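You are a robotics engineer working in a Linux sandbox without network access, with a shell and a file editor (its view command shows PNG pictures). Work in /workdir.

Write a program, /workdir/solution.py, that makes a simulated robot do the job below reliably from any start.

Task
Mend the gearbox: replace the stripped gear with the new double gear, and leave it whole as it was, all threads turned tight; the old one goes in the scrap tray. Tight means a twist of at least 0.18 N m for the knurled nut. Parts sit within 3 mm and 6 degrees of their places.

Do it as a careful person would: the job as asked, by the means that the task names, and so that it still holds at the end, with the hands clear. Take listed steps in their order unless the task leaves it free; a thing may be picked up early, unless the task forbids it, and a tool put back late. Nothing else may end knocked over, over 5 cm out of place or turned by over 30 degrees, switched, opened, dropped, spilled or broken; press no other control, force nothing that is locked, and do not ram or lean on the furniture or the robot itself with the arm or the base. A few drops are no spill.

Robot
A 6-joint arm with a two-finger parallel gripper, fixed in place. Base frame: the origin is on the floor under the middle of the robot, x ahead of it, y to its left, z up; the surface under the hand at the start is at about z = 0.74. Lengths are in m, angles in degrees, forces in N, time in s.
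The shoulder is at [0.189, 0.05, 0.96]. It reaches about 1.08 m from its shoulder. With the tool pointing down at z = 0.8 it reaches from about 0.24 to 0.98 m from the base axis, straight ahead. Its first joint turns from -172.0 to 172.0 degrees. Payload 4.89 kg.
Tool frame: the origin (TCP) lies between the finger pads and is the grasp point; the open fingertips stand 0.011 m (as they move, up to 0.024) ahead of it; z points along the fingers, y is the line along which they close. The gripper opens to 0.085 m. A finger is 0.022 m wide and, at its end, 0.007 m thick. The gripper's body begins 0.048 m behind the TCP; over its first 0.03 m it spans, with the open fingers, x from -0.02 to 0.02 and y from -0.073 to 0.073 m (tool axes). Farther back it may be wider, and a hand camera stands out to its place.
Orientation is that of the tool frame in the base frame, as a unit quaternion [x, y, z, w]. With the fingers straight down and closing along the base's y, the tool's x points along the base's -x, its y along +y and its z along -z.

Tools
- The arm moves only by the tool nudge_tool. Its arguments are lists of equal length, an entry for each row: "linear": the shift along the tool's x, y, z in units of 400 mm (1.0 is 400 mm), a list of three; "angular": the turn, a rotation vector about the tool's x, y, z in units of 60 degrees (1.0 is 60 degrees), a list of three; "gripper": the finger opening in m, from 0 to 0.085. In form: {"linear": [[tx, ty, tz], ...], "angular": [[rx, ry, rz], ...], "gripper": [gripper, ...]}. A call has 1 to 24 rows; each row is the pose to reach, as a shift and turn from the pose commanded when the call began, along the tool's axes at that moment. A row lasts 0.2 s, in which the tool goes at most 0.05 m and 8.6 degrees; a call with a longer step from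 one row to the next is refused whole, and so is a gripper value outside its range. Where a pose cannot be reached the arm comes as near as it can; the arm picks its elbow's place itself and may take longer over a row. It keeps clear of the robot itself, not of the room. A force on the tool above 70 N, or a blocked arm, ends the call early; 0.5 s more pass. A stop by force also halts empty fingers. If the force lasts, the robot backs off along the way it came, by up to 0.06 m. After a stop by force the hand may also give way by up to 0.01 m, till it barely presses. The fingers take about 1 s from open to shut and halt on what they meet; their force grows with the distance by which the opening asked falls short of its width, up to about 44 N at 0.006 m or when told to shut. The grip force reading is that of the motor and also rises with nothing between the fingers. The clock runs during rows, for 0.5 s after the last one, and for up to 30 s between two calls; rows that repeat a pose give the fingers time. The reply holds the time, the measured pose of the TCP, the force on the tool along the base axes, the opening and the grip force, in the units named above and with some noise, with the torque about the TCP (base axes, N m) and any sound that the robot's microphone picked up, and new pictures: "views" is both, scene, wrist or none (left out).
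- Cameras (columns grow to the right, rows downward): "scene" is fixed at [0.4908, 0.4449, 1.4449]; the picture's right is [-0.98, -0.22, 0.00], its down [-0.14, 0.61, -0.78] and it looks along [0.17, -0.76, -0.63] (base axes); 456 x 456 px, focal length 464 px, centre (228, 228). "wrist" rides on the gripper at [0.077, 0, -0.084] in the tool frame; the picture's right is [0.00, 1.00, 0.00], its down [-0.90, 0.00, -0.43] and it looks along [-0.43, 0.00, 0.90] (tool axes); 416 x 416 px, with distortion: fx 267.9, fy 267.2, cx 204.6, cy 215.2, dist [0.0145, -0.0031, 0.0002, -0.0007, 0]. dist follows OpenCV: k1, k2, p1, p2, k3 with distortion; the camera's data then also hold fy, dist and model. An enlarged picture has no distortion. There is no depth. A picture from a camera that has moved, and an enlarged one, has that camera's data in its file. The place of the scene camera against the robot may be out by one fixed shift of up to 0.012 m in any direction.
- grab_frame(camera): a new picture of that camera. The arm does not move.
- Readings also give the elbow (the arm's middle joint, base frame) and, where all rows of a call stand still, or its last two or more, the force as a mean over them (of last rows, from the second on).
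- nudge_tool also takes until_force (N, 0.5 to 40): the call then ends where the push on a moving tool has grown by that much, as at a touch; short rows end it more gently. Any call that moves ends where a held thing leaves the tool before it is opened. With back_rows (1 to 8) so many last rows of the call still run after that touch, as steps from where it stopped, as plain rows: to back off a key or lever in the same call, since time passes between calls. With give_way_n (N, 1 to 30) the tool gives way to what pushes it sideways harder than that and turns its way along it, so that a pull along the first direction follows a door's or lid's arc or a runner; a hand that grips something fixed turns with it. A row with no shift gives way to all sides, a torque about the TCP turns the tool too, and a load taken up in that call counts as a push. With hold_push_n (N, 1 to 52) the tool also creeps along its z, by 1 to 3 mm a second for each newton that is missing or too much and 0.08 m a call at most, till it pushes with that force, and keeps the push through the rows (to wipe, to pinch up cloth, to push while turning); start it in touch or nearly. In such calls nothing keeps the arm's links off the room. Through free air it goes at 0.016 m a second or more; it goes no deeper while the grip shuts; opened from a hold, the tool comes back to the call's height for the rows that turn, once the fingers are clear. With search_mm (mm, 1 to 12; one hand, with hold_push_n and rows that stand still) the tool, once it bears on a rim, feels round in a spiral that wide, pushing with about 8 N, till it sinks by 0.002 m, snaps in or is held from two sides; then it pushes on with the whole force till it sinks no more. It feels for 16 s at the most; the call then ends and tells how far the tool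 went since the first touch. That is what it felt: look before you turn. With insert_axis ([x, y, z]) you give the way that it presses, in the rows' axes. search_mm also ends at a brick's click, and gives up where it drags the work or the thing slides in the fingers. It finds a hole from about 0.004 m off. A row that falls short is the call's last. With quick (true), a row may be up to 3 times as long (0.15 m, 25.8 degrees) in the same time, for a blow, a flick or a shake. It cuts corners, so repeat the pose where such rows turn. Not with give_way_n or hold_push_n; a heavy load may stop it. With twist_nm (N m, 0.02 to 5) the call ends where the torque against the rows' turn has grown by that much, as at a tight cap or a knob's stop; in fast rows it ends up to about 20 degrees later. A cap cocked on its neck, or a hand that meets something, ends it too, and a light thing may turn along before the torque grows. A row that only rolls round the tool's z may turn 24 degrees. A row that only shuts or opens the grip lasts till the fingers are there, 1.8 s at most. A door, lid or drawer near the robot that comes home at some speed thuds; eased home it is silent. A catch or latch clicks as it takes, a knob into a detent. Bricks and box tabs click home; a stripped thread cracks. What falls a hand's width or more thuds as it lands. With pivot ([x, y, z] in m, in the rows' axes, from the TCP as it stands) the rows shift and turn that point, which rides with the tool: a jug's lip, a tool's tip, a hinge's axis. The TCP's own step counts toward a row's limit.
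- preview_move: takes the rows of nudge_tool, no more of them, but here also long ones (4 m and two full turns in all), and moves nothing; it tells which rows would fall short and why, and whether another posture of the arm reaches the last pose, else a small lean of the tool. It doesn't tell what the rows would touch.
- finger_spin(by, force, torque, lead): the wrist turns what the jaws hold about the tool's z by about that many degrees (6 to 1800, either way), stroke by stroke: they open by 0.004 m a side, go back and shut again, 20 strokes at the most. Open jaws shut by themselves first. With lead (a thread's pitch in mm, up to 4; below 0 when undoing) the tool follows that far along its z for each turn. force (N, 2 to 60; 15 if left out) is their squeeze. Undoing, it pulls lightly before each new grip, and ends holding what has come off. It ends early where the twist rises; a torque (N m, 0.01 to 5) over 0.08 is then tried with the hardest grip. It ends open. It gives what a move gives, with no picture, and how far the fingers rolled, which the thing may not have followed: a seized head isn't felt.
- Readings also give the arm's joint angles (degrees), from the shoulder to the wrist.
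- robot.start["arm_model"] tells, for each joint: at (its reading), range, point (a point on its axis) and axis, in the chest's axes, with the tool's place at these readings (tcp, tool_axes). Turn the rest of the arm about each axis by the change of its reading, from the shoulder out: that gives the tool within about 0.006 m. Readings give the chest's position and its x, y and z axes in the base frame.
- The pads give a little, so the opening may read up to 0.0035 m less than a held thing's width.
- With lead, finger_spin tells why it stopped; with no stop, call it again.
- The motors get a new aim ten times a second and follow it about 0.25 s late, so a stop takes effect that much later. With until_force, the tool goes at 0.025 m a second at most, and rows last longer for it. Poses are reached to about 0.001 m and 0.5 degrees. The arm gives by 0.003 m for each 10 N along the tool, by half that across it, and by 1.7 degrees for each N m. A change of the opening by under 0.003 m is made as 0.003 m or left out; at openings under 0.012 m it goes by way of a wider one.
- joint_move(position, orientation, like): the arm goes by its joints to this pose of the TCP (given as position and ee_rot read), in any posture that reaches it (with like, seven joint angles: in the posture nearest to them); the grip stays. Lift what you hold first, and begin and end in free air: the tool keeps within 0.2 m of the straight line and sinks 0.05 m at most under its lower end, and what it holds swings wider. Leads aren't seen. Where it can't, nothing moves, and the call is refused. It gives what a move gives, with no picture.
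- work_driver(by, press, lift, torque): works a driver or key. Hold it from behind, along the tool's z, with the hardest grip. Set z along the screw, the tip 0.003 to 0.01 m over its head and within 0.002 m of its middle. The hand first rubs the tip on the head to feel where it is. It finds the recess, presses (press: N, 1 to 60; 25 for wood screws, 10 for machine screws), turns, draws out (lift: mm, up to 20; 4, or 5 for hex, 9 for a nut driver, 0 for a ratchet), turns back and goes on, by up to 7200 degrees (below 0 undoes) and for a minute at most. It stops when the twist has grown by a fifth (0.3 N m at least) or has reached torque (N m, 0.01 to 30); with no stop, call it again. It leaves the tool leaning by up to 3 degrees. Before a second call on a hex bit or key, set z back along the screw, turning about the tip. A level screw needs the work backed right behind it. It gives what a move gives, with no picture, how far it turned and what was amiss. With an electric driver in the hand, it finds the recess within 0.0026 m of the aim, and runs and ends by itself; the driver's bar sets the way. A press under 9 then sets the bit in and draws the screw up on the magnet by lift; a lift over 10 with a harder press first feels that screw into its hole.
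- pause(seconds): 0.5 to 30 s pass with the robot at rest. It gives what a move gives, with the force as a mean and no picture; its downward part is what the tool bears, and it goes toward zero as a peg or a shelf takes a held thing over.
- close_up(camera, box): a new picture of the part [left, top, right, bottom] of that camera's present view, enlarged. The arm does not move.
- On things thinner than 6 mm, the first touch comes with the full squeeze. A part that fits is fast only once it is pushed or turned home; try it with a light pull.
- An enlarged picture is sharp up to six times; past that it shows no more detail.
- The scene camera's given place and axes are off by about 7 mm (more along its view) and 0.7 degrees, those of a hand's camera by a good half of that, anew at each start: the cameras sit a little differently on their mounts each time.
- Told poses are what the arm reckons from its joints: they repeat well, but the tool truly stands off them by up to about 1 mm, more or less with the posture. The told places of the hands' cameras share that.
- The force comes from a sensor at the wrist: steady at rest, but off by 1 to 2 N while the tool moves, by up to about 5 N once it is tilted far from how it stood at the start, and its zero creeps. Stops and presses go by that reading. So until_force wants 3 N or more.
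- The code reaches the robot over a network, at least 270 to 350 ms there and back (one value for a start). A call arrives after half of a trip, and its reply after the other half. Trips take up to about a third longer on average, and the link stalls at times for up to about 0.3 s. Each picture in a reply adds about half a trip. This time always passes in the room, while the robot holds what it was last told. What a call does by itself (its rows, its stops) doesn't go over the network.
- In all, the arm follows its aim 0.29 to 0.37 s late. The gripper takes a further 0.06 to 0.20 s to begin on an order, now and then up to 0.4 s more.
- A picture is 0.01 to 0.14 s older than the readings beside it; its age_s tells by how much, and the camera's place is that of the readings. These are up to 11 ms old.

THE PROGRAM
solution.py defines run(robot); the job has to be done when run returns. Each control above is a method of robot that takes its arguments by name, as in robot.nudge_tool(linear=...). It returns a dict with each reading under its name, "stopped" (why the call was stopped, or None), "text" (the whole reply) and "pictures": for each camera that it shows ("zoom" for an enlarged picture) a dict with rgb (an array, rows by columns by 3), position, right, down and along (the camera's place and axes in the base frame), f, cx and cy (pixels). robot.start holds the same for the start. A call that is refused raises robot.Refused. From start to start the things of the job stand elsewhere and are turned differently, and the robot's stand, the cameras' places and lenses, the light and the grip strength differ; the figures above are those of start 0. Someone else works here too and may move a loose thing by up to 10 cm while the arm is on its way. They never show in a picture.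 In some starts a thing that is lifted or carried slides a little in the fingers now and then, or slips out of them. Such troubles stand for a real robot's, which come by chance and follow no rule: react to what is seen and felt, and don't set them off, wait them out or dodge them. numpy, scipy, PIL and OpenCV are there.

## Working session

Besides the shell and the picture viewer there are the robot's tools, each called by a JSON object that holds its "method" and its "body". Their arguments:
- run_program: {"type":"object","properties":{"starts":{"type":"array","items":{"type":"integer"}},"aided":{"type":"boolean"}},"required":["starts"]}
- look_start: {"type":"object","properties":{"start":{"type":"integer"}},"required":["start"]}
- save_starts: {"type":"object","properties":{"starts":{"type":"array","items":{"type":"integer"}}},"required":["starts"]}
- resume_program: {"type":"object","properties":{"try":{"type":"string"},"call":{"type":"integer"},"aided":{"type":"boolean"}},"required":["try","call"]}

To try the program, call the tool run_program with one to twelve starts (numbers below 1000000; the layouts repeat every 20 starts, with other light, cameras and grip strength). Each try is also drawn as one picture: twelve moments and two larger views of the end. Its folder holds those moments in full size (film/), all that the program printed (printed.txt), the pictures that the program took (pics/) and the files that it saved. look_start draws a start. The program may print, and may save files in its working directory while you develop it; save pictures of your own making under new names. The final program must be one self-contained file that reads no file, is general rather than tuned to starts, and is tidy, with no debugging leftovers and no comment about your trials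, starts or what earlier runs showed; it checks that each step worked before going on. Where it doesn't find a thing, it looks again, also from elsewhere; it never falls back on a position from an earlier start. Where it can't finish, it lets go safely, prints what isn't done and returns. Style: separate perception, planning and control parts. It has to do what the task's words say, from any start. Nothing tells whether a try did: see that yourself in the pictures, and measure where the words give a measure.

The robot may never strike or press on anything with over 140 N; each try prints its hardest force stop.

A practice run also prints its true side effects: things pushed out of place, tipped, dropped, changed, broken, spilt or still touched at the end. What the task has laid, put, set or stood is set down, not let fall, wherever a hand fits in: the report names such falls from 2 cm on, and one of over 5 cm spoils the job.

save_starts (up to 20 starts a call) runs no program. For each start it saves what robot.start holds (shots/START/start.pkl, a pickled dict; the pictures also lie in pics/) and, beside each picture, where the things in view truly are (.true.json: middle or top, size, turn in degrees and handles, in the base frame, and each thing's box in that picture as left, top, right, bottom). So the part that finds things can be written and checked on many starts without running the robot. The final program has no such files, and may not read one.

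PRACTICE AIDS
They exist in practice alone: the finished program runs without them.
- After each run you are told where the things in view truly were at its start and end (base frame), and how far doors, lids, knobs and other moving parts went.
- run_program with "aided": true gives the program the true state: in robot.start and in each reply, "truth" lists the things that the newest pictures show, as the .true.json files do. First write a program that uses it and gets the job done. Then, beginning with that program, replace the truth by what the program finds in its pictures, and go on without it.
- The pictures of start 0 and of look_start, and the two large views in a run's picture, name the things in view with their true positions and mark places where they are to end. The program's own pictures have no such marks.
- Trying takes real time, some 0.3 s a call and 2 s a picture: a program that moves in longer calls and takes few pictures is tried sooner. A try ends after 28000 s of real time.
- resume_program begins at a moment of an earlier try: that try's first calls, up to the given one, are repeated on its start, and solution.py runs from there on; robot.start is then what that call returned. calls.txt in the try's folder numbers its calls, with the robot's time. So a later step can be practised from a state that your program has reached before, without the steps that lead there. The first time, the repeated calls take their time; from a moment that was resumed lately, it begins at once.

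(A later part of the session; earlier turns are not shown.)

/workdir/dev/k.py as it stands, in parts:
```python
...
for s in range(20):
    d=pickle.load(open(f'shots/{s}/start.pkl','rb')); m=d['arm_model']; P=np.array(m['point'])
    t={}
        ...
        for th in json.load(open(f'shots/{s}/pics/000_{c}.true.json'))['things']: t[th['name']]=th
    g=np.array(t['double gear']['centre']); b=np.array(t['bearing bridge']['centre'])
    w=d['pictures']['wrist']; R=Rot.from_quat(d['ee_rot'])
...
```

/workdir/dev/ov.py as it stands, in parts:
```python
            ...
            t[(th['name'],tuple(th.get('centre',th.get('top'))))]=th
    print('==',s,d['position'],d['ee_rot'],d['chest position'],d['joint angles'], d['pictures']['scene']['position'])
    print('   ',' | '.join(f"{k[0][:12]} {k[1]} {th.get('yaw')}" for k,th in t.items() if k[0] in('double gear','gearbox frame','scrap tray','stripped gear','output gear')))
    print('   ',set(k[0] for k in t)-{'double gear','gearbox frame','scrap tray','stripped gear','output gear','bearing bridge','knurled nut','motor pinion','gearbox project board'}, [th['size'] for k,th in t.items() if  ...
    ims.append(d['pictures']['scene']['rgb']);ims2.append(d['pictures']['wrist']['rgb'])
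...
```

```bash
cd /workdir; mkdir -p src; cat > src/a_model.py <<'E'
"""Mend the gearbox: take it apart, swap the stripped gear for the new one, put it together again.

The file has five parts: geometry and part models, perception, planning, control, and the job.
Lengths are in metres and angles in radians, unless a name or a unit says otherwise.
"""
import itertools

import cv2
import numpy as np
from scipy.ndimage import map_coordinates
from scipy.optimize import least_squares
from scipy.spatial.transform import Rotation

MM = 1e-3
DEG = np.pi / 180
UP = np.array([0.0, 0.0, 1.0])


class Trouble(Exception):
    """A step cannot be finished; the message says why."""


# ======================================================================================
# Geometry and part models
# ======================================================================================

class Pose:
    """A rigid transform."""

    def __init__(self, p=(0.0, 0.0, 0.0), rot=None):
        self.p = np.array(p, float)
        self.rot = Rotation.identity() if rot is None else rot

    def __mul__(self, other):
        return Pose(self.apply(other.p), self.rot * other.rot)

    def inv(self):
        return Pose(-self.rot.inv().apply(self.p), self.rot.inv())

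    def apply(self, points):
        return np.asarray(points, float) @ self.rot.as_matrix().T + self.p

    def shifted(self, shift):
        return Pose(self.p + shift, self.rot)

    def raised(self, height):
        return self.shifted(UP * height)

    def at_height(self, z):
        return self.raised(z - self.p[2])

    def varied(self, change):
        """Shifted by change[:3] and turned about its own origin by change[3:6], in outer axes."""
        return Pose(self.p + change[:3], Rotation.from_rotvec(change[3:6]) * self.rot)

    def turned(self, angle):
        return self.varied([0, 0, 0, 0, 0, angle])

    @property
    def yaw(self):
        x = self.rot.apply([1, 0, 0])
        return np.arctan2(x[1], x[0])

    @property
    def tilt(self):
        return np.arccos(np.clip(self.rot.apply(UP)[2], -1, 1))


def level(p, yaw=0.0):
    return Pose(p, Rotation.from_euler("z", yaw))


def wrap(angle, period=2 * np.pi):
    return (angle + period / 2) % period - period / 2


def heading(angle):
    return np.array([np.cos(angle), np.sin(angle), 0.0])


def apart(a, b):
    """Horizontal distance between two points."""
    return float(np.hypot(a[0] - b[0], a[1] - b[1]))


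def circle(radius, x=0.0, corners=32):
    angle = np.arange(corners) * 2 * np.pi / corners
    return np.column_stack([x + radius * np.cos(angle), radius * np.sin(angle)])


def rectangle(length, width, corner=0.0):
    outline = []
    for quarter, (sx, sy) in enumerate([(1, 1), (-1, 1), (-1, -1), (1, -1)]):
        for angle in (quarter + np.linspace(0, 1, 4 if corner else 1)) * np.pi / 2:
            outline.append([sx * (length / 2 - corner) + corner * np.cos(angle),
                            sy * (width / 2 - corner) + corner * np.sin(angle)])
    return np.array(outline)


def toothed_wheel(teeth, bottom, top):
    """The prisms of a spur gear of module 2 mm, with one tooth along x."""
    pitch = teeth * MM
    tooth = pitch * np.array([1, 0]) + MM * np.array(
        [[-2.7, -1.25], [0, -1.1], [1.9, -0.35], [1.9, 0.35], [0, 1.1], [-2.7, 1.25]])
    prisms = [(circle(pitch - 2.5 * MM, corners=2 * teeth), bottom, top)]
    for angle in np.arange(teeth) * 2 * np.pi / teeth:
        c, s = np.cos(angle), np.sin(angle)
        prisms.append((tooth @ [[c, s], [-s, c]], bottom + 0.5 * MM, top - 0.7 * MM))
    return prisms


def stretch(outline, bottom, top):
    """The corners of an upright prism."""
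    return np.vstack([np.column_stack([outline, np.full(len(outline), z)]) for z in (bottom, top)])


def edge_points(outline, z, spacing):
    """Points along a counter-clockwise outline at height z, with the outward normal at each."""
    rows = []
    for a, b in zip(outline, np.roll(outline, -1, axis=0)):
        length = np.linalg.norm(b - a)
        count = max(1, round(length / spacing))
        for share in (np.arange(count) + 0.5) / count:
            rows.append([*(a + share * (b - a)), z, (b - a)[1] / length, (a - b)[0] / length, 0.0])
    return np.array(rows)


class Shape:
    """A part as convex upright prisms, origin in the middle of its underside, holes in its top."""

    def __init__(self, prisms, footprint, period, spacing, holes=()):
        self.solids = [stretch(*prism) for prism in prisms]
        self.footprint = footprint
        self.radius = np.linalg.norm(footprint, axis=1).max()
        self.height = max(top for _, _, top in prisms)
        self.outline_height = (prisms[0][1] + prisms[0][2]) / 2
        self.period = period        # turn after which the outline repeats; 0 for a round one
        self.edges = np.vstack([edge_points(outline, z, spacing)
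                                for outline, bottom, top in prisms for z in {bottom, top}])
        self.rims = np.vstack([edge_points(hole[::-1], self.height, spacing) for hole in holes]
                              or [np.zeros((0, 6))])


BIG_TEETH, SMALL_TEETH = 26, 10
BIG_PITCH, SMALL_PITCH = 2 * np.pi / BIG_TEETH, 2 * np.pi / SMALL_TEETH
BORE = circle(3.25 * MM)

# Places in the gearbox: origin in the middle of the top of its plate, x towards the output gear.
PLATE_ABOVE_BOARD = 35 * MM
STUD_X = 73 * MM
STUD_TOP = 41 * MM
AXLE_TOP = 31.5 * MM
PINION_TOP = np.array([-40.0, 0, 12]) * MM
DOUBLE_SEAT = np.array([-3.7, 0, 3]) * MM
OUTPUT_SEAT = np.array([32.6, 0, 13]) * MM
BRIDGE_SEAT = np.array([0.0, 0, 25]) * MM
NUT_SEATS = [np.array([side * STUD_X, 0, 33 * MM]) for side in (1, -1)]
GEARBOX_TOP = 47 * MM
THREAD_PITCH_MM = 1.0

PLATE_SHAPE = Shape([(rectangle(170 * MM, 74 * MM), -0.5 * MM, -0.5 * MM)],
                    rectangle(170 * MM, 74 * MM), np.pi, 3 * MM)
DOUBLE_SHAPE = Shape(toothed_wheel(BIG_TEETH, 0, 8 * MM) + [(circle(7.5 * MM), 8 * MM, 20 * MM)],
                     circle(26 * MM), BIG_PITCH, 1.2 * MM, [BORE])
OUTPUT_SHAPE = Shape(toothed_wheel(BIG_TEETH, 0, 8 * MM) + [(circle(7 * MM), 8 * MM, 26 * MM)],
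                     circle(26 * MM), BIG_PITCH, 1.2 * MM, [BORE])
NUT_SHAPE = Shape([(circle(12.8 * MM, corners=64), 0, 14 * MM)], circle(13 * MM), 0, 1.2 * MM, [BORE])
BRIDGE_SHAPE = Shape([(rectangle(168 * MM, 28 * MM, 5 * MM), 0, 8 * MM)], rectangle(168 * MM, 28 * MM),
                     np.pi, 1.5 * MM,
                     [circle(7.3 * MM, OUTPUT_SEAT[0]), circle(3.25 * MM, DOUBLE_SEAT[0], 16),
                      circle(3.5 * MM, STUD_X, 16), circle(3.5 * MM, -STUD_X, 16)])
TRAY_SHAPE = Shape([(rectangle(114 * MM, 94 * MM, 8 * MM), 0, 26 * MM)], rectangle(114 * MM, 94 * MM),
                   np.pi, 3 * MM)
TRAY_FLOOR = 4 * MM

# What may stand above the plate and hide its edges.
GEARBOX_WORKS = [stretch(rectangle(174 * MM, 30 * MM), 0, GEARBOX_TOP),
                 stretch(circle(29 * MM, DOUBLE_SEAT[0]), 0, 12 * MM),
                 stretch(circle(29 * MM, OUTPUT_SEAT[0]), 12 * MM, 22 * MM)]

# The hand, in the tool frame.
TOOL_DOWN = Rotation.from_euler("x", np.pi)     # fingers down, camera on the side of +x
FULL_OPENING = 85 * MM


def fingertip(opening):
    """How far the fingertips stand ahead of the TCP."""
    return np.interp(opening, np.array([0, 14, 26, 40, 56, 70, 85]) * MM,
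                     np.array([23.6, 24.0, 23.5, 22.3, 19.5, 15.8, 10.6]) * MM)


def hand_solids(opening):
    """Convex point sets that cover the fingers, their links and the gripper's body."""
    tip, half = fingertip(opening), opening / 2

    def slab(width, inner, outer, z):
        return [[x, y, z] for x in (-width, width) for y in (inner, outer)]

    finger = np.array(slab(11.5 * MM, half - 0.3 * MM, half + 8.5 * MM, tip + 0.5 * MM)
                      + slab(11.5 * MM, half - 0.3 * MM, half + 15 * MM, tip - 12 * MM)
                      + slab(13 * MM, half - 0.3 * MM, half + 18 * MM, tip - 40 * MM))
    link = np.array(slab(19 * MM, half, half + 20 * MM, tip - 33 * MM)
                    + slab(20 * MM, half + 20 * MM, half + 40 * MM, tip - 50 * MM)
                    + slab(20 * MM, 8 * MM, 75 * MM, -70 * MM))
    body = np.array(slab(21 * MM, -40 * MM, 40 * MM, -47 * MM) + slab(38 * MM, -45 * MM, 45 * MM, -75 * MM))
    return [finger, link, finger * [1, -1, 1], link * [1, -1, 1], body]

E
cat > src/b_see.py <<'E'

# ======================================================================================
# Perception
# ======================================================================================

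class Colour:
    """How a material looks: a range of hue, saturation and value, and a mix of red, green and
    blue that is higher on it than around it."""

    def __init__(self, mix, hue=(0, 360), saturation=(0, 1), value=(0.12, 1), inverse=False):
        self.mix = np.array(mix, np.float32)
        self.hue, self.saturation, self.value, self.inverse = hue, saturation, value, inverse

    def mask(self, picture):
        h, s, v = np.moveaxis(picture.hsv, -1, 0)
        inside = ((h - self.hue[0]) % 360 <= self.hue[1] - self.hue[0]) \
            & (s >= self.saturation[0]) & (s <= self.saturation[1]) \
            & (v >= self.value[0]) & (v <= self.value[1])
        return ~inside if self.inverse else inside

    def contrast(self, picture):
        return cv2.GaussianBlur(picture.rgb @ self.mix, (0, 0), 0.9)


TEAL = Colour([-1, 0.5, 0.5], hue=(168, 209), saturation=(0.3, 1))
METAL = Colour([1, 0, 0], saturation=(0, 0.28), value=(0.3, 1))
GREEN = Colour([0, 1, -1], hue=(95, 162), saturation=(0.35, 1))
BLUE = Colour([0, -1, 1], hue=(209, 240), saturation=(0.5, 1))
ORANGE = Colour([1, 0, -1], hue=(13, 33), saturation=(0.58, 1))
BRASS = Colour([0.5, 0.5, -1], hue=(34, 65), saturation=(0.4, 1))
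RED = Colour([1, -1, 0], hue=(-20, 12), saturation=(0.33, 1))
BLACK = Colour([0, -0.5, -0.5], saturation=(0, 0.33), value=(0, 0.5))
BRIGHT = Colour([0.33, 0.33, 0.33])


def told_camera(shot):
    axes = np.column_stack([shot["right"], shot["down"], shot["along"]])
    return Pose(shot["position"], Rotation.from_matrix(axes))


class Picture:
    """A picture without distortion. `mount` corrects the camera's told pose; `blockers` are
    convex point sets, such as the hand, behind which nothing is seen."""

    def __init__(self, shot, mount=Pose(), blockers=()):
        self.rgb = np.asarray(shot["rgb"], np.float32)
        self.hsv = cv2.cvtColor(cv2.GaussianBlur(self.rgb, (0, 0), 0.7) / 255, cv2.COLOR_RGB2HSV)
        self.focal = shot["f"]
        self.centre = np.array([shot["cx"], shot["cy"]]) - 0.5
        self.told = told_camera(shot)
        self.camera = self.told * mount
        self.clear = ~self.draw(blockers, grow=2)

    def project(self, points, camera=None):
        local = (camera or self.camera).inv().apply(points)
        return local[..., :2] / np.maximum(local[..., 2:], 5 * MM) * self.focal + self.centre

    def scale(self, point):
        """Pixels per metre at a point."""
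        return self.focal / max(self.camera.inv().apply(point)[2], 0.02)

    def draw(self, solids, grow=0, fine=1):
        """The mask of convex point sets, `fine` times as large as the picture."""
        canvas = np.zeros(np.array(self.rgb.shape[:2]) * fine, np.uint8)
        for solid in solids:
            pixels = np.clip((self.project(solid) + 0.5) * fine - 0.5, -3e4, 3e4)
            cv2.fillConvexPoly(canvas, cv2.convexHull(np.rint(pixels * 8).astype(np.int32)), 1, shift=3)
        if grow:
            canvas = cv2.dilate(canvas, np.ones((2 * grow + 1,) * 2, np.uint8))
        return canvas > 0


def sample(image, pixels, order=1):
    """The image's values at pixel positions (column, row); 0 outside it."""
    return map_coordinates(np.asarray(image, np.float32), [pixels[..., 1], pixels[..., 0]], order=order)


class Plan:
    """A grid on a horizontal plane, onto which pictures are laid out as seen from above."""

    def __init__(self, centre, half, z, cell):
        self.cell = cell
        steps = np.arange(-round(half / cell), round(half / cell) + 1) * cell
        x, y = np.meshgrid(centre[0] + steps, centre[1] + steps)
        self.points = np.stack([x, y, np.full_like(x, z)], axis=-1)

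    def lay(self, picture, mask):
        return sample(mask & picture.clear, picture.project(self.points))

    def stamp(self, outline, yaw, size):
        """A footprint, turned by yaw, as a square image of 2 * size + 1 cells."""
        corners = level([0, 0, 0], yaw).apply(stretch(outline, 0, 0))[:, :2] / self.cell + size
        canvas = np.zeros((2 * size + 1,) * 2, np.uint8)
        cv2.fillConvexPoly(canvas, cv2.convexHull(np.rint(corners * 8).astype(np.int32)), 1, shift=3)
        return canvas.astype(np.float32)


def total(image, stamp):
    """At each cell, the sum of the image under the stamp."""
    return cv2.filter2D(np.asarray(image, np.float32), -1, stamp, borderType=cv2.BORDER_CONSTANT)


def find_board(picture, z):
    """The teal project board: its pose (x along its length) and size, or None."""
    plan = Plan([0.5, 0.0], 1.2, z, 6 * MM)
    mask = cv2.morphologyEx((plan.lay(picture, TEAL.mask(picture)) > 0.5).astype(np.uint8),
                            cv2.MORPH_OPEN, np.ones((5, 5), np.uint8))
    count, labels, stats, _ = cv2.connectedComponentsWithStats(mask)
    if count < 2 or stats[1:, cv2.CC_STAT_AREA].max() * plan.cell ** 2 < 0.03:
        return None
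    points = plan.points[labels == 1 + stats[1:, cv2.CC_STAT_AREA].argmax()]
    centre, (length, width), angle = cv2.minAreaRect(points[:, :2].astype(np.float32))
    return level([*centre, z], (angle + (90 if width > length else 0)) * DEG)


def find_footprints(picture, shape, mask, z, centre, reach, least=0.55):
    """Rough level poses of a part that rests at height z near `centre`, best first: the places
    where its footprint is filled by the mask and the ring around it is not."""
    cell = np.clip(shape.radius / 25, 1 * MM, 2 * MM)
    plan = Plan(centre, reach + shape.radius + 10 * MM, z + shape.outline_height, cell)
    filled, seen = plan.lay(picture, mask), plan.lay(picture, picture.clear)
    size = round((shape.radius + 10 * MM) / cell)
    ring = cv2.getStructuringElement(cv2.MORPH_ELLIPSE, (2 * round(8 * MM / cell) + 1,) * 2)
    yaws = np.arange(0, 180, 4) * DEG if shape.period == np.pi else [0.0]
    scores = []
    for yaw in yaws:
        inner = plan.stamp(shape.footprint, yaw, size)
        outer = cv2.dilate(inner, ring) - inner
        inside = total(filled, inner) / np.maximum(total(seen, inner), 0.7 * inner.sum())
        around = total(filled, outer) / np.maximum(total(seen, outer), 0.3 * outer.sum())
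        scores.append(inside - around)
    best, best_yaw = np.max(scores, axis=0), np.argmax(scores, axis=0)
    best[np.linalg.norm(plan.points[..., :2] - centre[:2], axis=-1) > reach] = -1
    found = []
    while best.max() > least and len(found) < 4:
        at = np.unravel_index(best.argmax(), best.shape)
        found.append(level([*plan.points[at][:2], z], yaws[best_yaw[at]]))
        best[np.linalg.norm(plan.points - plan.points[at], axis=-1) < shape.radius] = -1
    return found


def project_edges(picture, pose, edges):
    """Pixel positions of a part's edge points, and the unit normals there that point off the part."""
    points, outward = edges[:, :3], edges[:, 3:] * 0.1 * MM
    pixels = picture.project(pose.apply(points))
    along = picture.project(pose.apply(points + np.cross(UP, outward))) - pixels
    normals = along[:, ::-1] * [1, -1] / np.maximum(np.linalg.norm(along, axis=1, keepdims=True), 1e-9)
    side = np.sum((picture.project(pose.apply(points + outward)) - pixels) * normals, axis=1)
    return pixels, normals * np.where(side < 0, -1, 1)[:, None]


def visible_edges(picture, shape, pose, hidden_by=()):
    """The edge points that lie on the part's outline in the picture, and those of its holes' rims."""
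    body = picture.draw([pose.apply(solid) for solid in shape.solids], fine=3)
    clear = picture.clear & ~picture.draw(hidden_by, grow=1)
    clear[:3], clear[-3:], clear[:, :3], clear[:, -3:] = False, False, False, False
    pixels, normals = project_edges(picture, pose, shape.edges)
    outline = sample(clear, pixels, 0) > 0
    for distance in (1.0, 2.5):
        outline &= sample(body, (pixels + distance * normals) * 3 + 1, 0) == 0
    rims = sample(clear, picture.project(pose.apply(shape.rims[:, :3])), 0) > 0
    return shape.edges[outline], shape.rims[rims]


def find_edges(image, pixels, normals, reach):
    """Where the image falls most steeply along each normal, and how steeply."""
    steps = np.arange(-np.ceil(reach) - 0.5, np.ceil(reach) + 0.6, 0.5)
    line = pixels[:, None] + steps[None, :, None] * normals[:, None]
    across = (normals[:, ::-1] * [1, -1])[:, None]
    profile = np.mean([sample(image, line + k * across) for k in (-1, 0, 1)], axis=0)
    fall = profile[:, :-2] - profile[:, 2:]
    peak = fall.argmax(axis=1).clip(1, fall.shape[1] - 2)
    a, b, c = (fall[np.arange(len(peak)), peak + k] for k in (-1, 0, 1))
    offset = steps[peak + 1] + 0.25 * np.clip((a - c) / np.minimum(a - 2 * b + c, -1e-6), -2, 2)
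    return pixels + offset[:, None] * normals, b


class Matches:
    """Edge points of a part, each paired with the nearest edge of the right kind in a picture."""

    def __init__(self, picture, shape, colour, pose, reach, hidden_by=(), holes=True):
        outline, rims = visible_edges(picture, shape, pose, hidden_by)
        self.picture, self.scale, self.expected = picture, picture.scale(pose.p), len(outline)
        rows = [np.zeros((0, 8))]
        for edges, look, on_outline in ((outline, colour, 1), (rims, BRIGHT, 0)):
            if len(edges) and (on_outline or holes):
                pixels, normals = project_edges(picture, pose, edges)
                found, fall = find_edges(look.contrast(picture), pixels, normals,
                                         max(reach * self.scale, 1.5))
                strong = fall > max(2.5, 0.2 * np.percentile(fall, 75))
                rows.append(np.column_stack([edges[:, :3], found, normals,
                                             np.full(len(edges), on_outline)])[strong])
        rows = np.vstack(rows)
        self.points, self.found, self.normals = rows[:, :3], rows[:, 3:5], rows[:, 5:7]
        self.on_outline = rows[:, 7] > 0

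    def errors(self, pose, swell=0.0, camera=None):
        """Distances from the part's edges to those found; glare makes an outline `swell`."""
        pixels = self.picture.project(pose.apply(self.points), camera)
        return np.sum((self.found - pixels) * self.normals, axis=1) / self.scale - swell * self.on_outline

    def residuals(self, pose, swell, camera=None, slack=0.15 * MM):
        """Weighted errors that pay little heed to stray edges."""
        errors = self.errors(pose, swell, camera) / slack
        weight = np.sqrt(60 / max(len(errors), 60)) * slack / (0.15 * MM)
        return weight * np.sign(errors) * np.sqrt(np.log1p(errors ** 2))

    def agreement(self, pose, swell, camera=None):
        """The share of the expected outline that is there."""
        close = np.abs(self.errors(pose, swell, camera)) < max(0.35 * MM, 0.8 / self.scale)
        return np.sum(close & self.on_outline) / max(self.expected, 20)


def align(picture, shape, colour, guess, reach, hidden_by=()):
    """The shift across the picture and the turn that lay the part's outline best on the edges."""
    image = colour.contrast(picture)
    slope_v, slope_u = np.gradient(image)
    scale = picture.scale(guess.p)
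    steps = np.arange(-reach, reach + 1e-9, max(0.4 * MM, 1 / scale)) * scale
    shifts = np.array(list(itertools.product(steps, steps)))
    turns = {0: [0.0], np.pi: np.arange(-4, 4.1, 0.8) * DEG}.get(
        shape.period, np.linspace(-0.5, 0.5, 8, endpoint=False) * shape.period)
    best = (-np.inf, guess)
    for turn in turns:
        pose = guess.turned(turn)
        outline = visible_edges(picture, shape, pose, hidden_by)[0]
        if len(outline) < 10:
            continue
        pixels, normals = project_edges(picture, pose, outline[::max(1, len(outline) // 150)])
        at = pixels[None] + shifts[:, None]
        fall = -sample(slope_u, at, 0) * normals[:, 0] - sample(slope_v, at, 0) * normals[:, 1]
        scores = np.tanh(fall / 8).mean(axis=1)
        if scores.max() > best[0]:
            steer = np.column_stack([picture.project(pose.p + axis * MM) - picture.project(pose.p)
                                     for axis in np.eye(3)[:2]]) / MM
            best = (scores.max(), pose.shifted([*np.linalg.solve(steer, shifts[scores.argmax()]), 0]))
    return best[1]


def fit(picture, shape, colour, guess, height_play, tilt_play, reach=4 * MM, hidden_by=(), holes=True):
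    """The pose of a part from its edges, and the share of its outline that agrees with that pose.
    Height and tilt are held to the guess, give or take the plays."""
    start = align(picture, shape, colour, guess, reach, hidden_by)
    plays = np.array([reach, reach, height_play, tilt_play, tilt_play,
                      5 * DEG if shape.period else 0.01 * DEG, 0.15 * MM])
    x = np.zeros(7)
    for search in np.array([1.5, 1.0, 0.6, 0.6]) * MM:
        matches = Matches(picture, shape, colour, start.varied(x * plays), search, hidden_by, holes)
        x = least_squares(lambda y: np.append(
            matches.residuals(start.varied(y * plays), y[6] * plays[6], slack=search / 3), y), x).x
    pose = start.varied(x * plays)
    return pose, matches.agreement(pose, x[6] * plays[6])


def tooth_phase(picture, colour, top, teeth=SMALL_TEETH):
    """The direction of one tooth of a small gear, from the pattern of its top face."""
    angle = np.arange(240) * 2 * np.pi / 240
    ring = np.array([[top + radius * heading(a) for a in angle] for radius in np.arange(8.5, 11, 0.5) * MM])
    pixels = picture.project(ring)
    values, seen = sample(colour.contrast(picture), pixels), sample(picture.clear, pixels, 0)
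    values = (values - np.sum(values * seen) / max(seen.sum(), 1)) * seen
    return np.angle(np.sum(values * np.exp(1j * teeth * angle))) / teeth


def gearbox_works(frame):
    return [frame.apply(solid) for solid in GEARBOX_WORKS]


def calibrate(pictures, frame):
    """The hand camera's true place on its mount, and the gearbox's pose, from pictures of the
    plate taken with the hand turned different ways. Also gives the worst picture's agreement."""
    plays = np.array([8 * MM] * 3 + [1 * DEG] * 3 + [20 * MM] * 2 + [0.01 * MM] + [0.3 * DEG] * 2
                     + [5 * DEG] + [0.3 * MM] * len(pictures))
    starts = [align(picture, PLATE_SHAPE, METAL, frame, 20 * MM, gearbox_works(frame)) for picture in pictures]
    matches = [Matches(picture, PLATE_SHAPE, METAL, start, 4 * MM, gearbox_works(start))
               for picture, start in zip(pictures, starts)]

    def unpack(y):
        return Pose().varied(y[:6] * plays[:6]), frame.varied(y[6:12] * plays[6:12]), (y * plays)[12:]

    def residuals(y, slack):
        mount, pose, swells = unpack(y)
        return np.concatenate([y] + [m.residuals(pose, swell, m.picture.told * mount, slack)
                                     for m, swell in zip(matches, swells)])

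    x = np.zeros(len(plays))
    for search in np.array([12, 4, 2, 1, 1]) * MM:
        x = least_squares(residuals, x, args=(search / 4,)).x
        mount, pose, swells = unpack(x)
        for picture in pictures:
            picture.camera = picture.told * mount
        matches = [Matches(picture, PLATE_SHAPE, METAL, pose, min(search, 3 * MM), gearbox_works(pose))
                   for picture in pictures]
    return mount, level(pose.p, pose.yaw), min(m.agreement(pose, s) for m, s in zip(matches, swells))

E
cat > dev/lib.py <<'E'
import json,sys,time
exec(open('/workdir/src/a_model.py').read()+open('/workdir/src/b_see.py').read())
np.set_printoptions(precision=2,suppress=True,linewidth=200)
def load(path):
    d=json.load(open(path[:-4]+'.json')); d['rgb']=cv2.imread(path)[...,::-1].copy(); return d
CAM=Pose([.077,0,-.0845],Rotation.from_matrix(np.array([[0,1,0],[-.9026,0,-.4305],[-.4305,0,.9026]]).T))
def pic(path,mount=Pose(),opening=.085):
    s=load(path); tool=told_camera(s)*CAM.inv(); p=Picture(s,mount,[tool.apply(h) for h in hand_solids(opening)]); p.tool=tool; return p
def overlay(p,shape,pose,hid=(),k=2):
    im=p.rgb.copy(); im[~p.clear]=im[~p.clear]*.7+[70,0,70]; im=cv2.resize(im,None,fx=k,fy=k,interpolation=cv2.INTER_CUBIC).clip(0,255).astype(np.uint8)
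    for e,c in zip(visible_edges(p,shape,pose,hid),[(255,0,0),(255,255,0)]):
        for u in p.project(pose.apply(e[:,:3])): cv2.circle(im,tuple(np.rint((u+.5)*k-.5).astype(int)),1,c,-1)
    return im[...,::-1]
def sheet(ims,n,path='/workdir/dev/m.png',sz=None):
    ims=[cv2.resize(i,(sz,sz),interpolation=cv2.INTER_AREA) if sz else i for i in ims]
    while len(ims)%n: ims.append(np.zeros_like(ims[0]))
    cv2.imwrite(path,np.vstack([np.hstack(ims[i:i+n]) for i in range(0,len(ims),n)]))
def show(pose,ref=Pose()):
    q=ref.inv()*pose; z=q.rot.apply(UP); return '%s yaw %.2f tilt %s'%(q.p*1e3,q.yaw/DEG,z[:2]/DEG)
E
cat > dev/t1.py <<'E'
exec(open('dev/lib.py').read())
t=time.time()
ps=[pic(f'runs/006_start2/pics/{n}_zoom.png') for n in (142,145,148,151,154)]
mount,frame,q=calibrate(ps,level([.64,-.505,.785],-88*DEG)); print(mount.p*1e3,mount.rot.as_rotvec()/DEG,show(frame),q,time.time()-t)
ims=[]
def test(n,run,shape,col,guess,op,hid=(),ref=None):
    p=pic(f'runs/{run}_start2/pics/{n:03d}_zoom.png',mount,op); t=time.time()
    for hp,tp in ((.2*MM,.1*DEG),(3*MM,5*DEG)):
        pose,q=fit(p,shape,col,guess,hp,tp,hidden_by=hid); print(n,show(pose,ref or frame),'q %.2f'%q,'%.1fs'%(time.time()-t))
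    ims.append(overlay(p,shape,pose,hid)); return p,pose
p,pose=test(165,'006',DOUBLE_SHAPE,GREEN,level([.683,-.711,.75]),.085,ref=Pose()); print(tooth_phase(p,BRIGHT,pose.apply([0,0,.02]))/DEG)
test(89,'005',OUTPUT_SHAPE,BLUE,frame*Pose(OUTPUT_SEAT),.045)
test(96,'005',OUTPUT_SHAPE,BLUE,frame*Pose(OUTPUT_SEAT),.0141)
test(100,'005',OUTPUT_SHAPE,BLUE,frame*Pose(OUTPUT_SEAT+[0,0,.046]),.0141)
p,pose=test(108,'005',DOUBLE_SHAPE,ORANGE,frame*Pose(DOUBLE_SEAT),.04); print(tooth_phase(p,BRIGHT,pose.apply([0,0,.02]))/DEG,tooth_phase(p,BRASS,frame.apply(PINION_TOP))/DEG)
test(119,'005',DOUBLE_SHAPE,ORANGE,frame*Pose(DOUBLE_SEAT+[0,0,.059]),.0229)
test(62,'005',NUT_SHAPE,BLACK,frame*Pose(NUT_SEATS[1]+[0,0,.0335]),.026)
test(83,'005',BRIDGE_SHAPE,METAL,frame*Pose([0,-.11,-.008]),.028)
test(142,'006',NUT_SHAPE,BLACK,frame*Pose([.073,.09,-.035]),.085)
sheet(ims,3,sz=640)
E
python3 dev/t1.py
```

```text
[-4.12  4.09 -5.79] [-0.05 -0.99  1.08] [ 633.54 -499.09  785.  ] yaw -91.22 tilt [0. 0.] 1.0 3.6057682037353516
165 [ 681.05 -710.88  749.86] yaw 5.33 tilt [0.02 0.03] q 0.95 0.1s
165 [ 681.73 -711.23  747.89] yaw 5.26 tilt [0.2 0.3] q 0.94 0.2s
15.263555422036122
89 [32.78 -0.17 12.86] yaw -6.83 tilt [0.07 0.02] q 0.89 0.1s
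89 [32.54 -0.24 11.4 ] yaw -6.85 tilt [0.68 0.24] q 0.92 0.2s
96 [32.98  1.2  12.71] yaw -6.86 tilt [ 0.02 -0.03] q 0.87 0.1s
96 [32.44  1.18 11.75] yaw -6.89 tilt [-0.21 -0.14] q 0.90 0.2s
100 [32.77  0.97 58.64] yaw -6.86 tilt [ 0.07 -0.06] q 0.97 0.1s
100 [32.13  0.96 57.62] yaw -6.97 tilt [ 0.03 -0.28] q 0.98 0.2s
108 [-3.84  0.2   2.89] yaw -6.87 tilt [0.01 0.  ] q 0.62 0.1s
108 [-4.52  0.14  0.82] yaw -6.94 tilt [ 0.62 -0.09] q 0.61 0.3s
16.463580307032952 16.618376271222505
119 [-3.39  0.25 61.66] yaw -6.85 tilt [ 0.02 -0.05] q 0.94 0.1s
119 [-4.05  0.23 60.54] yaw -6.93 tilt [-0.21 -0.33] q 0.93 0.2s
62 [-70.75  -1.72  66.49] yaw -0.00 tilt [0.05 0.01] q 0.52 0.1s
62 [-74.4   -1.82  63.01] yaw 0.02 tilt [ 4.89 -0.39] q 0.61 0.2s
83 [   1.99 -110.26   -8.14] yaw 0.05 tilt [ 0.06 -0.  ] q 0.88 0.1s
83 [   1.84 -110.31   -8.31] yaw 0.03 tilt [0.41 0.36] q 0.91 0.2s
142 [ 72.65  90.65 -35.05] yaw -0.00 tilt [-0.02 -0.05] q 0.42 0.1s
142 [ 73.39  92.77 -39.39] yaw -0.03 tilt [-1.02 -3.71] q 0.64 0.1s
```

View /workdir/dev/m.png

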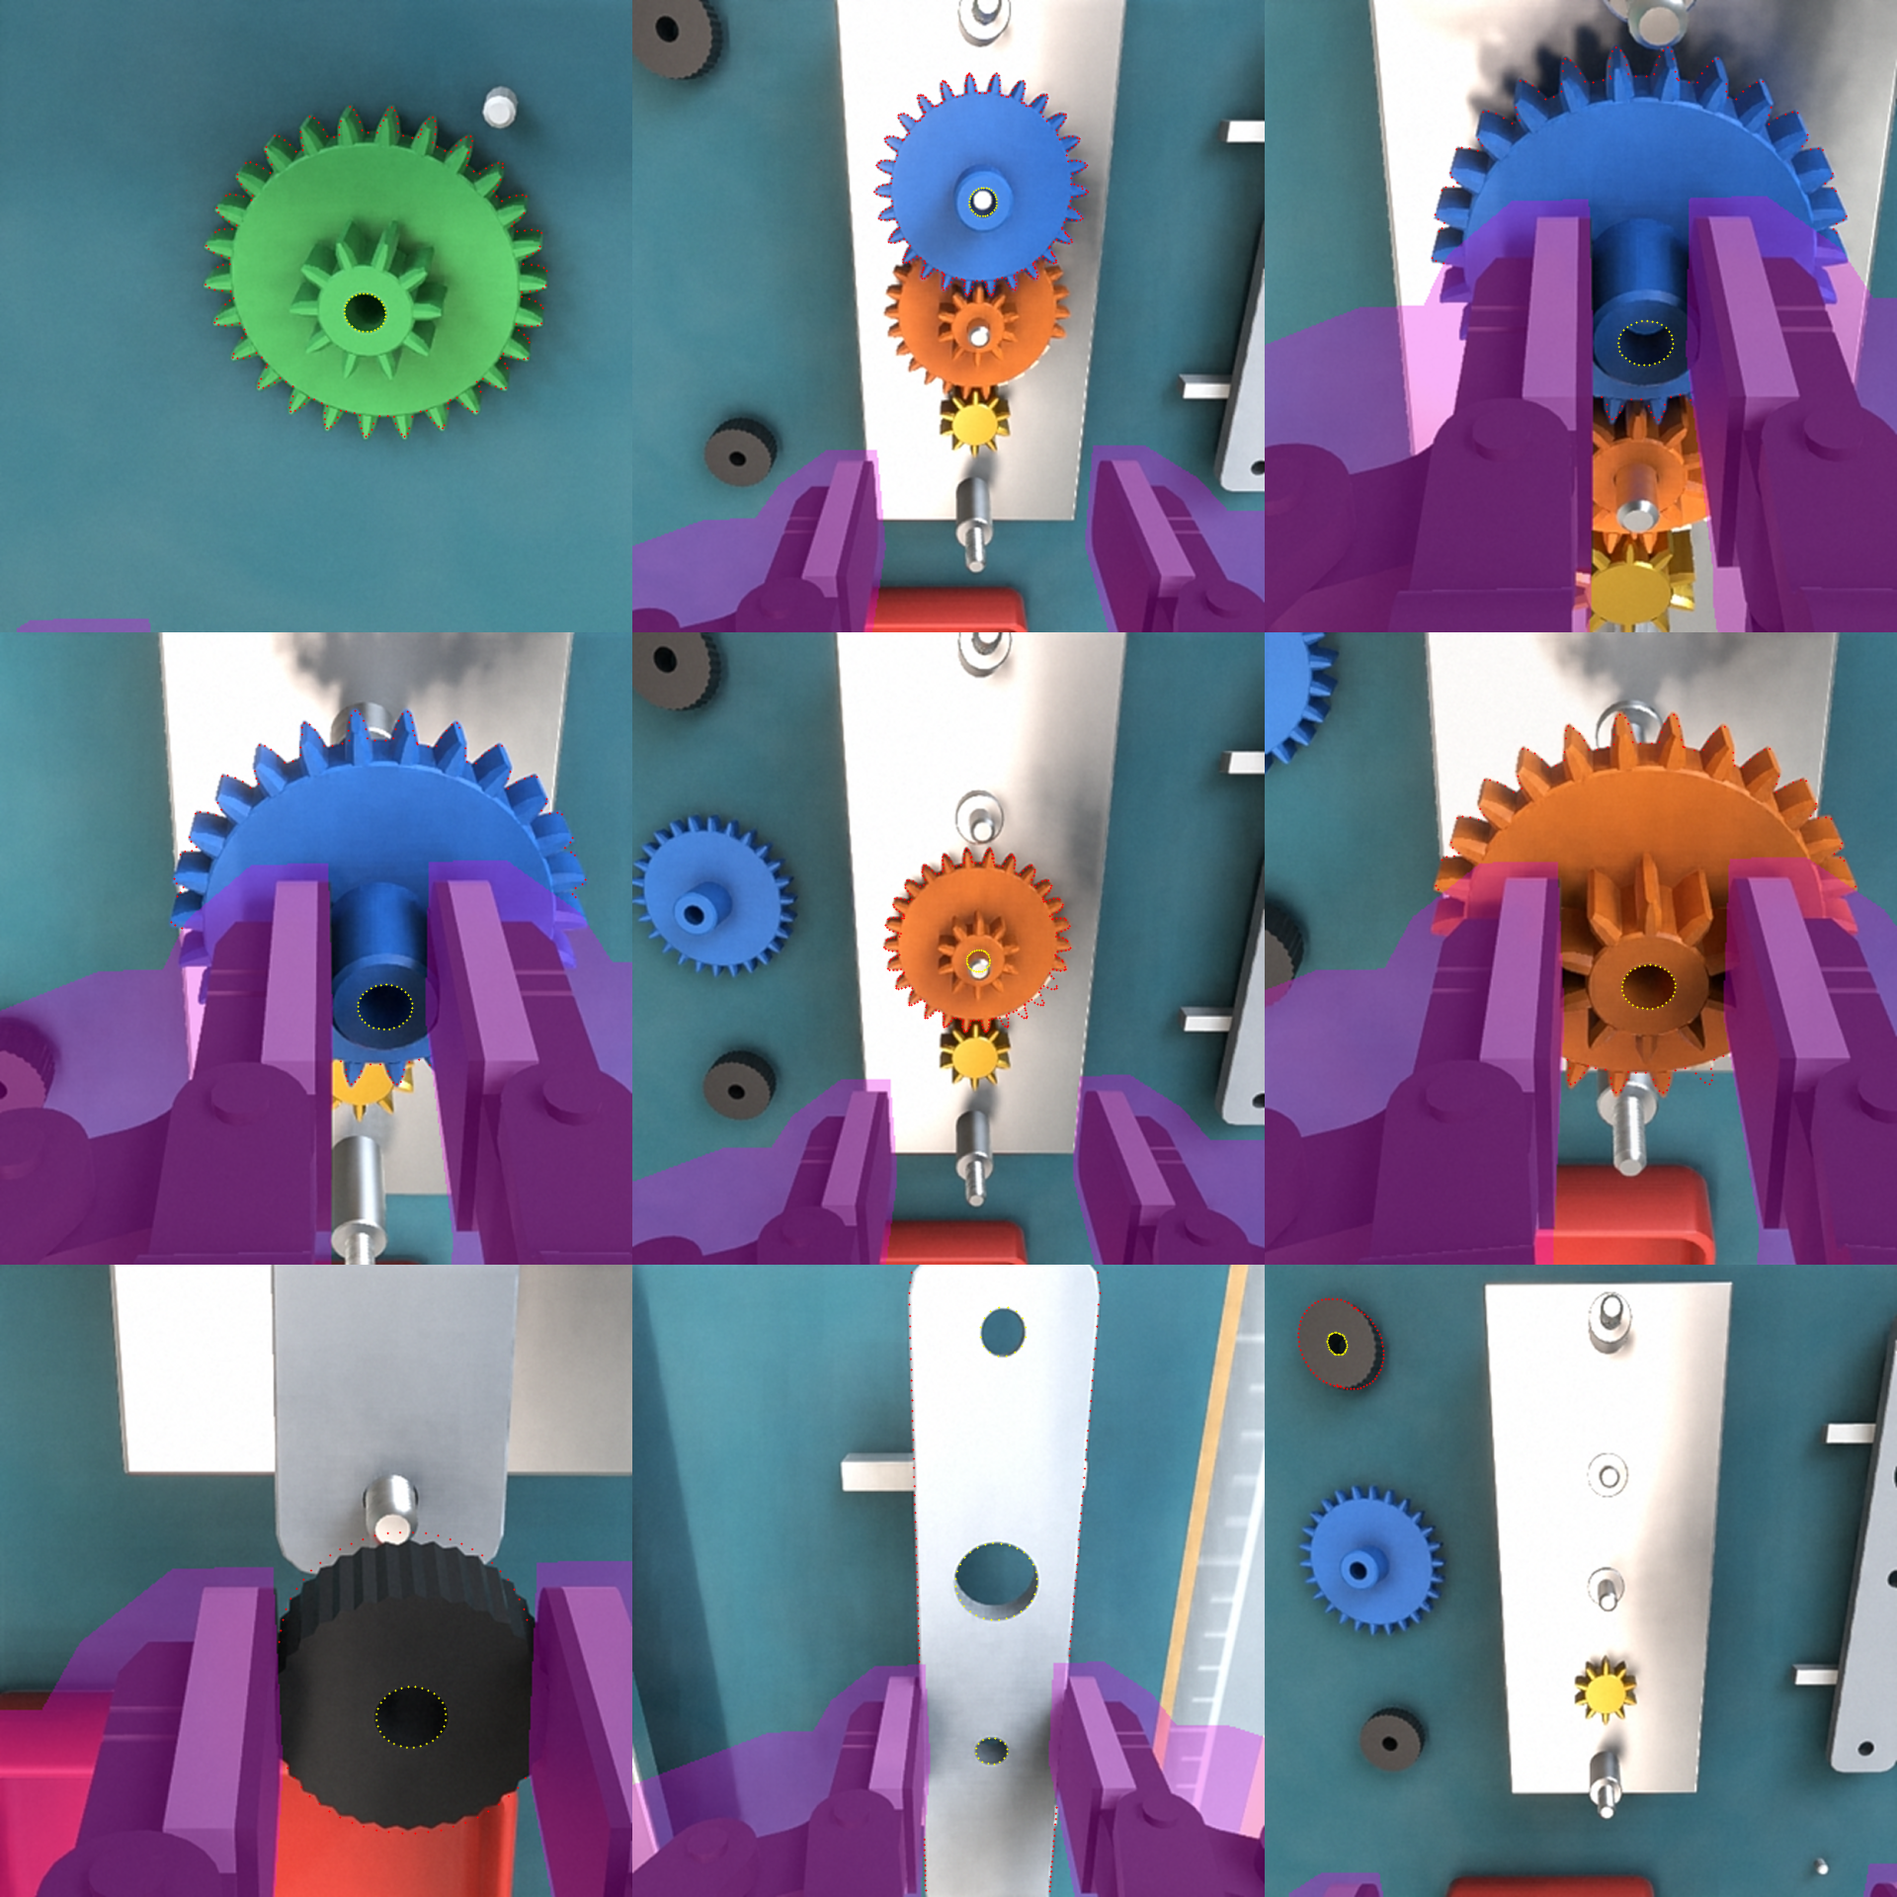

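```bash
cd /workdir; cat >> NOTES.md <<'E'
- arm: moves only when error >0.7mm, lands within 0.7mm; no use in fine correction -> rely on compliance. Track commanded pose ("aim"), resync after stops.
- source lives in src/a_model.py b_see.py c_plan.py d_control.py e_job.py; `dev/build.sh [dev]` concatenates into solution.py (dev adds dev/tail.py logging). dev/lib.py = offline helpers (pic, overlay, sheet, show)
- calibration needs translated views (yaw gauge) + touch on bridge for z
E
cat > src/c_plan.py <<'E'

# ======================================================================================
# Planning
# ======================================================================================

HOVER = 60 * MM         # how far short of a grasp the hand stops to look
JAW_ROOM = 16 * MM      # how much wider than a part the fingers open


class Part:
    """A loose part: how it looks, how it is gripped, where it belongs, and where it is."""

    def __init__(self, name, shape, colour, width, grip_height, seat, pin_top, grip_period):
        self.name, self.shape, self.colour = name, shape, colour
        self.width = width                  # across the fingers
        self.grip_height = grip_height      # of the fingertips above its underside
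        self.grip_period = grip_period      # turn from one way of gripping it to the next
        self.seat = seat                    # its place in the gearbox
        self.entry = pin_top - seat[2]      # how far above its seat it meets its pin
        self.seated = True
        self.pose = None                    # where it rests, if that is known and it is not seated


def make_parts():
    """The two nuts, the bridge, the output gear, the stripped gear and the new gear."""
    nuts = [Part("knurled nut", NUT_SHAPE, BLACK, 26 * MM, 2 * MM, seat, STUD_TOP, 30 * DEG)
            for seat in NUT_SEATS]
    bridge = Part("bearing bridge", BRIDGE_SHAPE, METAL, 28 * MM, 1.3 * MM, BRIDGE_SEAT, STUD_TOP, np.pi)
    output = Part("output gear", OUTPUT_SHAPE, BLUE, 14 * MM, 11 * MM, OUTPUT_SEAT, AXLE_TOP, 30 * DEG)
    old, new = (Part(name, DOUBLE_SHAPE, colour, 23 * MM, 9.7 * MM, DOUBLE_SEAT, AXLE_TOP, SMALL_PITCH)
                for name, colour in (("stripped gear", ORANGE), ("new double gear", GREEN)))
    new.seated = False
    return nuts, bridge, output, old, new


def hand_pose(position, yaw, lean=0.0):
    """Fingers down with the camera towards `yaw`, then the fingers swung away from it by `lean`."""
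    return Pose(position, Rotation.from_euler("z", yaw) * TOOL_DOWN * Rotation.from_euler("y", -lean))


def backed_off(tool, distance):
    return tool * Pose([0, 0, -distance])


class Reach:
    """Which poses the arm can take in its present posture, from the robot's arm model."""

    MARGIN = 13 * DEG

    def __init__(self, start):
        model = start["arm_model"]
        chest = Pose(start["chest position"], Rotation.from_matrix(np.transpose(start["chest axes"])))
        used = [i for i, (low, high) in enumerate(model["range"]) if high > low]
        self.rest = np.array(model["at"])[used] * DEG
        self.limits = np.array(model["range"])[used] * DEG + [self.MARGIN, -self.MARGIN]
        self.points = chest.apply(np.array(model["point"])[used])
        self.axes = chest.rot.apply(np.array(model["axis"])[used])
        self.tool = chest * Pose(model["tcp"], Rotation.from_matrix(np.transpose(model["tool_axes"])))
        self.base = self.points[0]

    def forward(self, joints):
        link, columns = Pose(), []
        for point, axis, turn in zip(self.points, self.axes, joints - self.rest):
            columns.append((link.apply(point), link.rot.apply(axis)))
            rot = Rotation.from_rotvec(axis * turn)
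            link = link * Pose(point - rot.apply(point), rot)
        tool = link * self.tool
        return tool, np.array([[*np.cross(axis, tool.p - point), *axis] for point, axis in columns]).T

    def inward(self, point):
        """The direction from a point towards the robot."""
        return np.arctan2(self.base[1] - point[1], self.base[0] - point[0])

    def twist(self, tool):
        """How far the hand is rolled from having its camera towards the robot."""
        return wrap(tool.yaw - self.inward(tool.p))

    def allows(self, tool):
        joints = self.rest.copy()
        joints[0] += wrap(self.inward(tool.p) - self.inward(self.tool.p))
        joints[-1] -= self.twist(tool) - self.twist(self.tool)
        for _ in range(25):
            joints = np.clip(joints, *self.limits.T)
            pose, jacobian = self.forward(joints)
            error = np.append(tool.p - pose.p, (tool.rot * pose.rot.inv()).as_rotvec())
            if np.linalg.norm(error) < 0.5 * MM:
                return True
            joints += np.clip(jacobian.T @ np.linalg.solve(jacobian @ jacobian.T + 1e-4 * np.eye(6), error),
                              -0.4, 0.4)
        return False

    def first(self, candidates):
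        return next((tool for tool in candidates if self.allows(tool)), None)


class Bench:
    """What is known about the things on the table."""

    def __init__(self, table_z):
        self.board_z = table_z + 10 * MM
        self.board = self.frame = self.tray = None
        self.free = self.free_plan = None           # where the board is bare
        self.nuts, self.bridge, self.output, self.old, self.new = make_parts()
        self.parts = [*self.nuts, self.bridge, self.output, self.old, self.new]

    @property
    def plate_z(self):
        return self.board_z + PLATE_ABOVE_BOARD

    @property
    def safe_z(self):
        """The height above which nothing on the board is in the way."""
        return self.plate_z + GEARBOX_TOP + 8 * MM

    def seat(self, part):
        return self.frame * Pose(part.seat)

    def boxes(self, skip=None):
        """The things that stand on the board, as (pose, half length, half width, height of top)."""
        boxes = [(self.frame, 86 * MM, 38 * MM, self.plate_z + 22 * MM),
                 (self.frame, 86 * MM, 14 * MM, self.plate_z + GEARBOX_TOP)]
        things = [(part.pose, part.shape) for part in self.parts if part is not skip and not part.seated]
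        for pose, shape in things + [(self.tray, TRAY_SHAPE)]:
            if pose is not None:
                boxes.append((pose, *np.abs(shape.footprint).max(axis=0), pose.p[2] + shape.height))
        return boxes


def hand_points(opening, camera):
    """Points spread over the hand and its camera, in the tool frame."""
    cube = np.array(list(itertools.product((-1, 1), repeat=3))) * 22 * MM + camera.p
    return np.vstack([share * a + (1 - share) * b for solid in hand_solids(opening) + [cube]
                      for a, b in itertools.combinations(solid, 2) for share in (0, 0.5, 1)])


def clearance(points, boxes):
    """The least distance from the points to the boxes."""
    least = np.inf
    for pose, length, width, top in boxes:
        local = level(pose.p, pose.yaw).inv().apply(points)
        beyond = np.column_stack([np.abs(local[:, :2]) - [length, width], points[:, 2] - top])
        least = min(least, np.linalg.norm(np.maximum(beyond, 0), axis=1).min())
    return least


def working_yaw(bench, reach):
    """The hand's yaw at the gearbox: fingers closing across it, the wrist near mid range."""
    return min((bench.frame.yaw, bench.frame.yaw + np.pi),
               key=lambda yaw: abs(reach.twist(hand_pose(bench.frame.p, yaw))))


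def view_pose(camera, target, yaw, height, back, side=0.0, lean=0.0):
    """The tool pose that puts the camera `height` above a point, `back` from it along its own yaw."""
    place = target + UP * height + back * heading(yaw) + side * heading(yaw + np.pi / 2)
    return hand_pose(place, yaw, lean) * Pose(-camera.p)


def overview_pose(reach, camera, target, yaw, height=0.45):
    """A reachable pose from which the camera sees far around a point."""
    return reach.first(view_pose(camera, target, yaw, rise, rise * np.tan(lean + 11 * DEG), lean=lean)
                       for rise in height * np.array([1, 0.85, 0.7]) for lean in np.arange(0, 41, 8) * DEG)


def calibration_poses(bench, reach, camera):
    """Views of the plate that differ in yaw, in height and in sideways place."""
    yaw = working_yaw(bench, reach)
    way = -np.sign(reach.twist(hand_pose(bench.frame.p, yaw))) or 1.0
    views = [(2, 0.25, 0.045, 0.0), (1, 0.35, 0.05, 0.0), (1, 0.18, 0.03, 0.0),
             (0, 0.25, 0.045, 0.085), (0, 0.25, 0.045, -0.085)]
    poses = [view_pose(camera, bench.frame.p, yaw + way * quarters * np.pi / 2, height, back, side)
             for quarters, height, back, side in views]
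    return [pose for pose in poses if reach.allows(pose)]


def grasp_pose(part, pose, yaw, lean=0.0):
    """The tool pose that grips a part; a leaning hand stays higher by what its corners dip."""
    tips = pose.apply([0, 0, part.grip_height + 11 * MM * abs(np.sin(lean))])
    return backed_off(hand_pose(tips, yaw, lean), fingertip(part.width))


def plan_grasp(bench, reach, camera, part, flat_yaw, present, shunned=()):
    """A grasp of a part that rests outside the gearbox: upright if that reaches, else leaning.
    `flat_yaw` is one hand yaw that suits the part; `shunned` are yaws that met something."""
    points, boxes = hand_points(part.width + JAW_ROOM, camera), bench.boxes(skip=part)
    options = []
    for yaw in flat_yaw + np.arange(0, 2 * np.pi - 1e-6, part.grip_period):
        for lean in np.arange(-36, 37, 4) * DEG:
            tool = grasp_pose(part, part.pose, yaw, lean)
            if lean * np.cos(reach.twist(tool)) < 0 or (lean and abs(np.cos(reach.twist(tool))) < 0.5):
                continue
            cost = 10 * abs(lean) + 0.3 * abs(reach.twist(tool)) + 0.5 * abs(wrap(yaw - present.yaw))
            cost += 5 * sum(abs(wrap(yaw - other, np.pi)) < 40 * DEG for other in shunned)
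            cost += 1.0 * max(0.0, 8 - clearance(tool.apply(points), boxes) / MM)
            options.append((cost, len(options), tool))
    for _, _, tool in sorted(options):
        if all(reach.allows(pose) for pose in (tool, tool.raised(25 * MM), backed_off(tool, HOVER))):
            return tool
    raise Trouble(f"the {part.name} is out of reach")


def plan_parking(bench, reach, camera, part, held, reserved=()):
    """A level pose for a part on bare board near the gearbox, with room for the hand that holds it
    as `held`, and from which an upright hand can take it again."""
    plan, yaw = bench.free_plan, working_yaw(bench, reach)
    boxes = bench.boxes(skip=part) + list(reserved)
    points = hand_points(part.width + JAW_ROOM, camera)
    length, width = np.abs(part.shape.footprint).max(axis=0)
    upright = hand_pose([0, 0, 0], 0) * held
    options = []
    for margin, turn in itertools.product((14 * MM, 6 * MM), (0, np.pi / 2, -np.pi / 2)):
        room = rectangle(2 * (length + margin), 2 * (max(width, part.width / 2 + JAW_ROOM) + margin))
        stamp = plan.stamp(room, yaw + turn, round((length + margin + 40 * MM) / plan.cell))
        places = plan.points[::2, ::2][total(bench.free, stamp)[::2, ::2] > stamp.sum() - 0.5]
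        for place in places:
            cost = apart(place, bench.frame.p) + 0.05 * abs(turn) + 20 * (14 * MM - margin)
            options.append((cost, len(options), [*place[:2], bench.board_z], yaw + turn, room))
    for _, _, place, hand_yaw, room in sorted(options):
        spot = level(place, hand_yaw + upright.yaw)
        floor = level(place, hand_yaw).apply(edge_points(room, 0, 10 * MM)[:, :3])
        tool = spot * held.inv()
        if clearance(np.vstack([floor, spot.p]), boxes) < 2 * MM or clearance(tool.apply(points), boxes) < 8 * MM:
            continue
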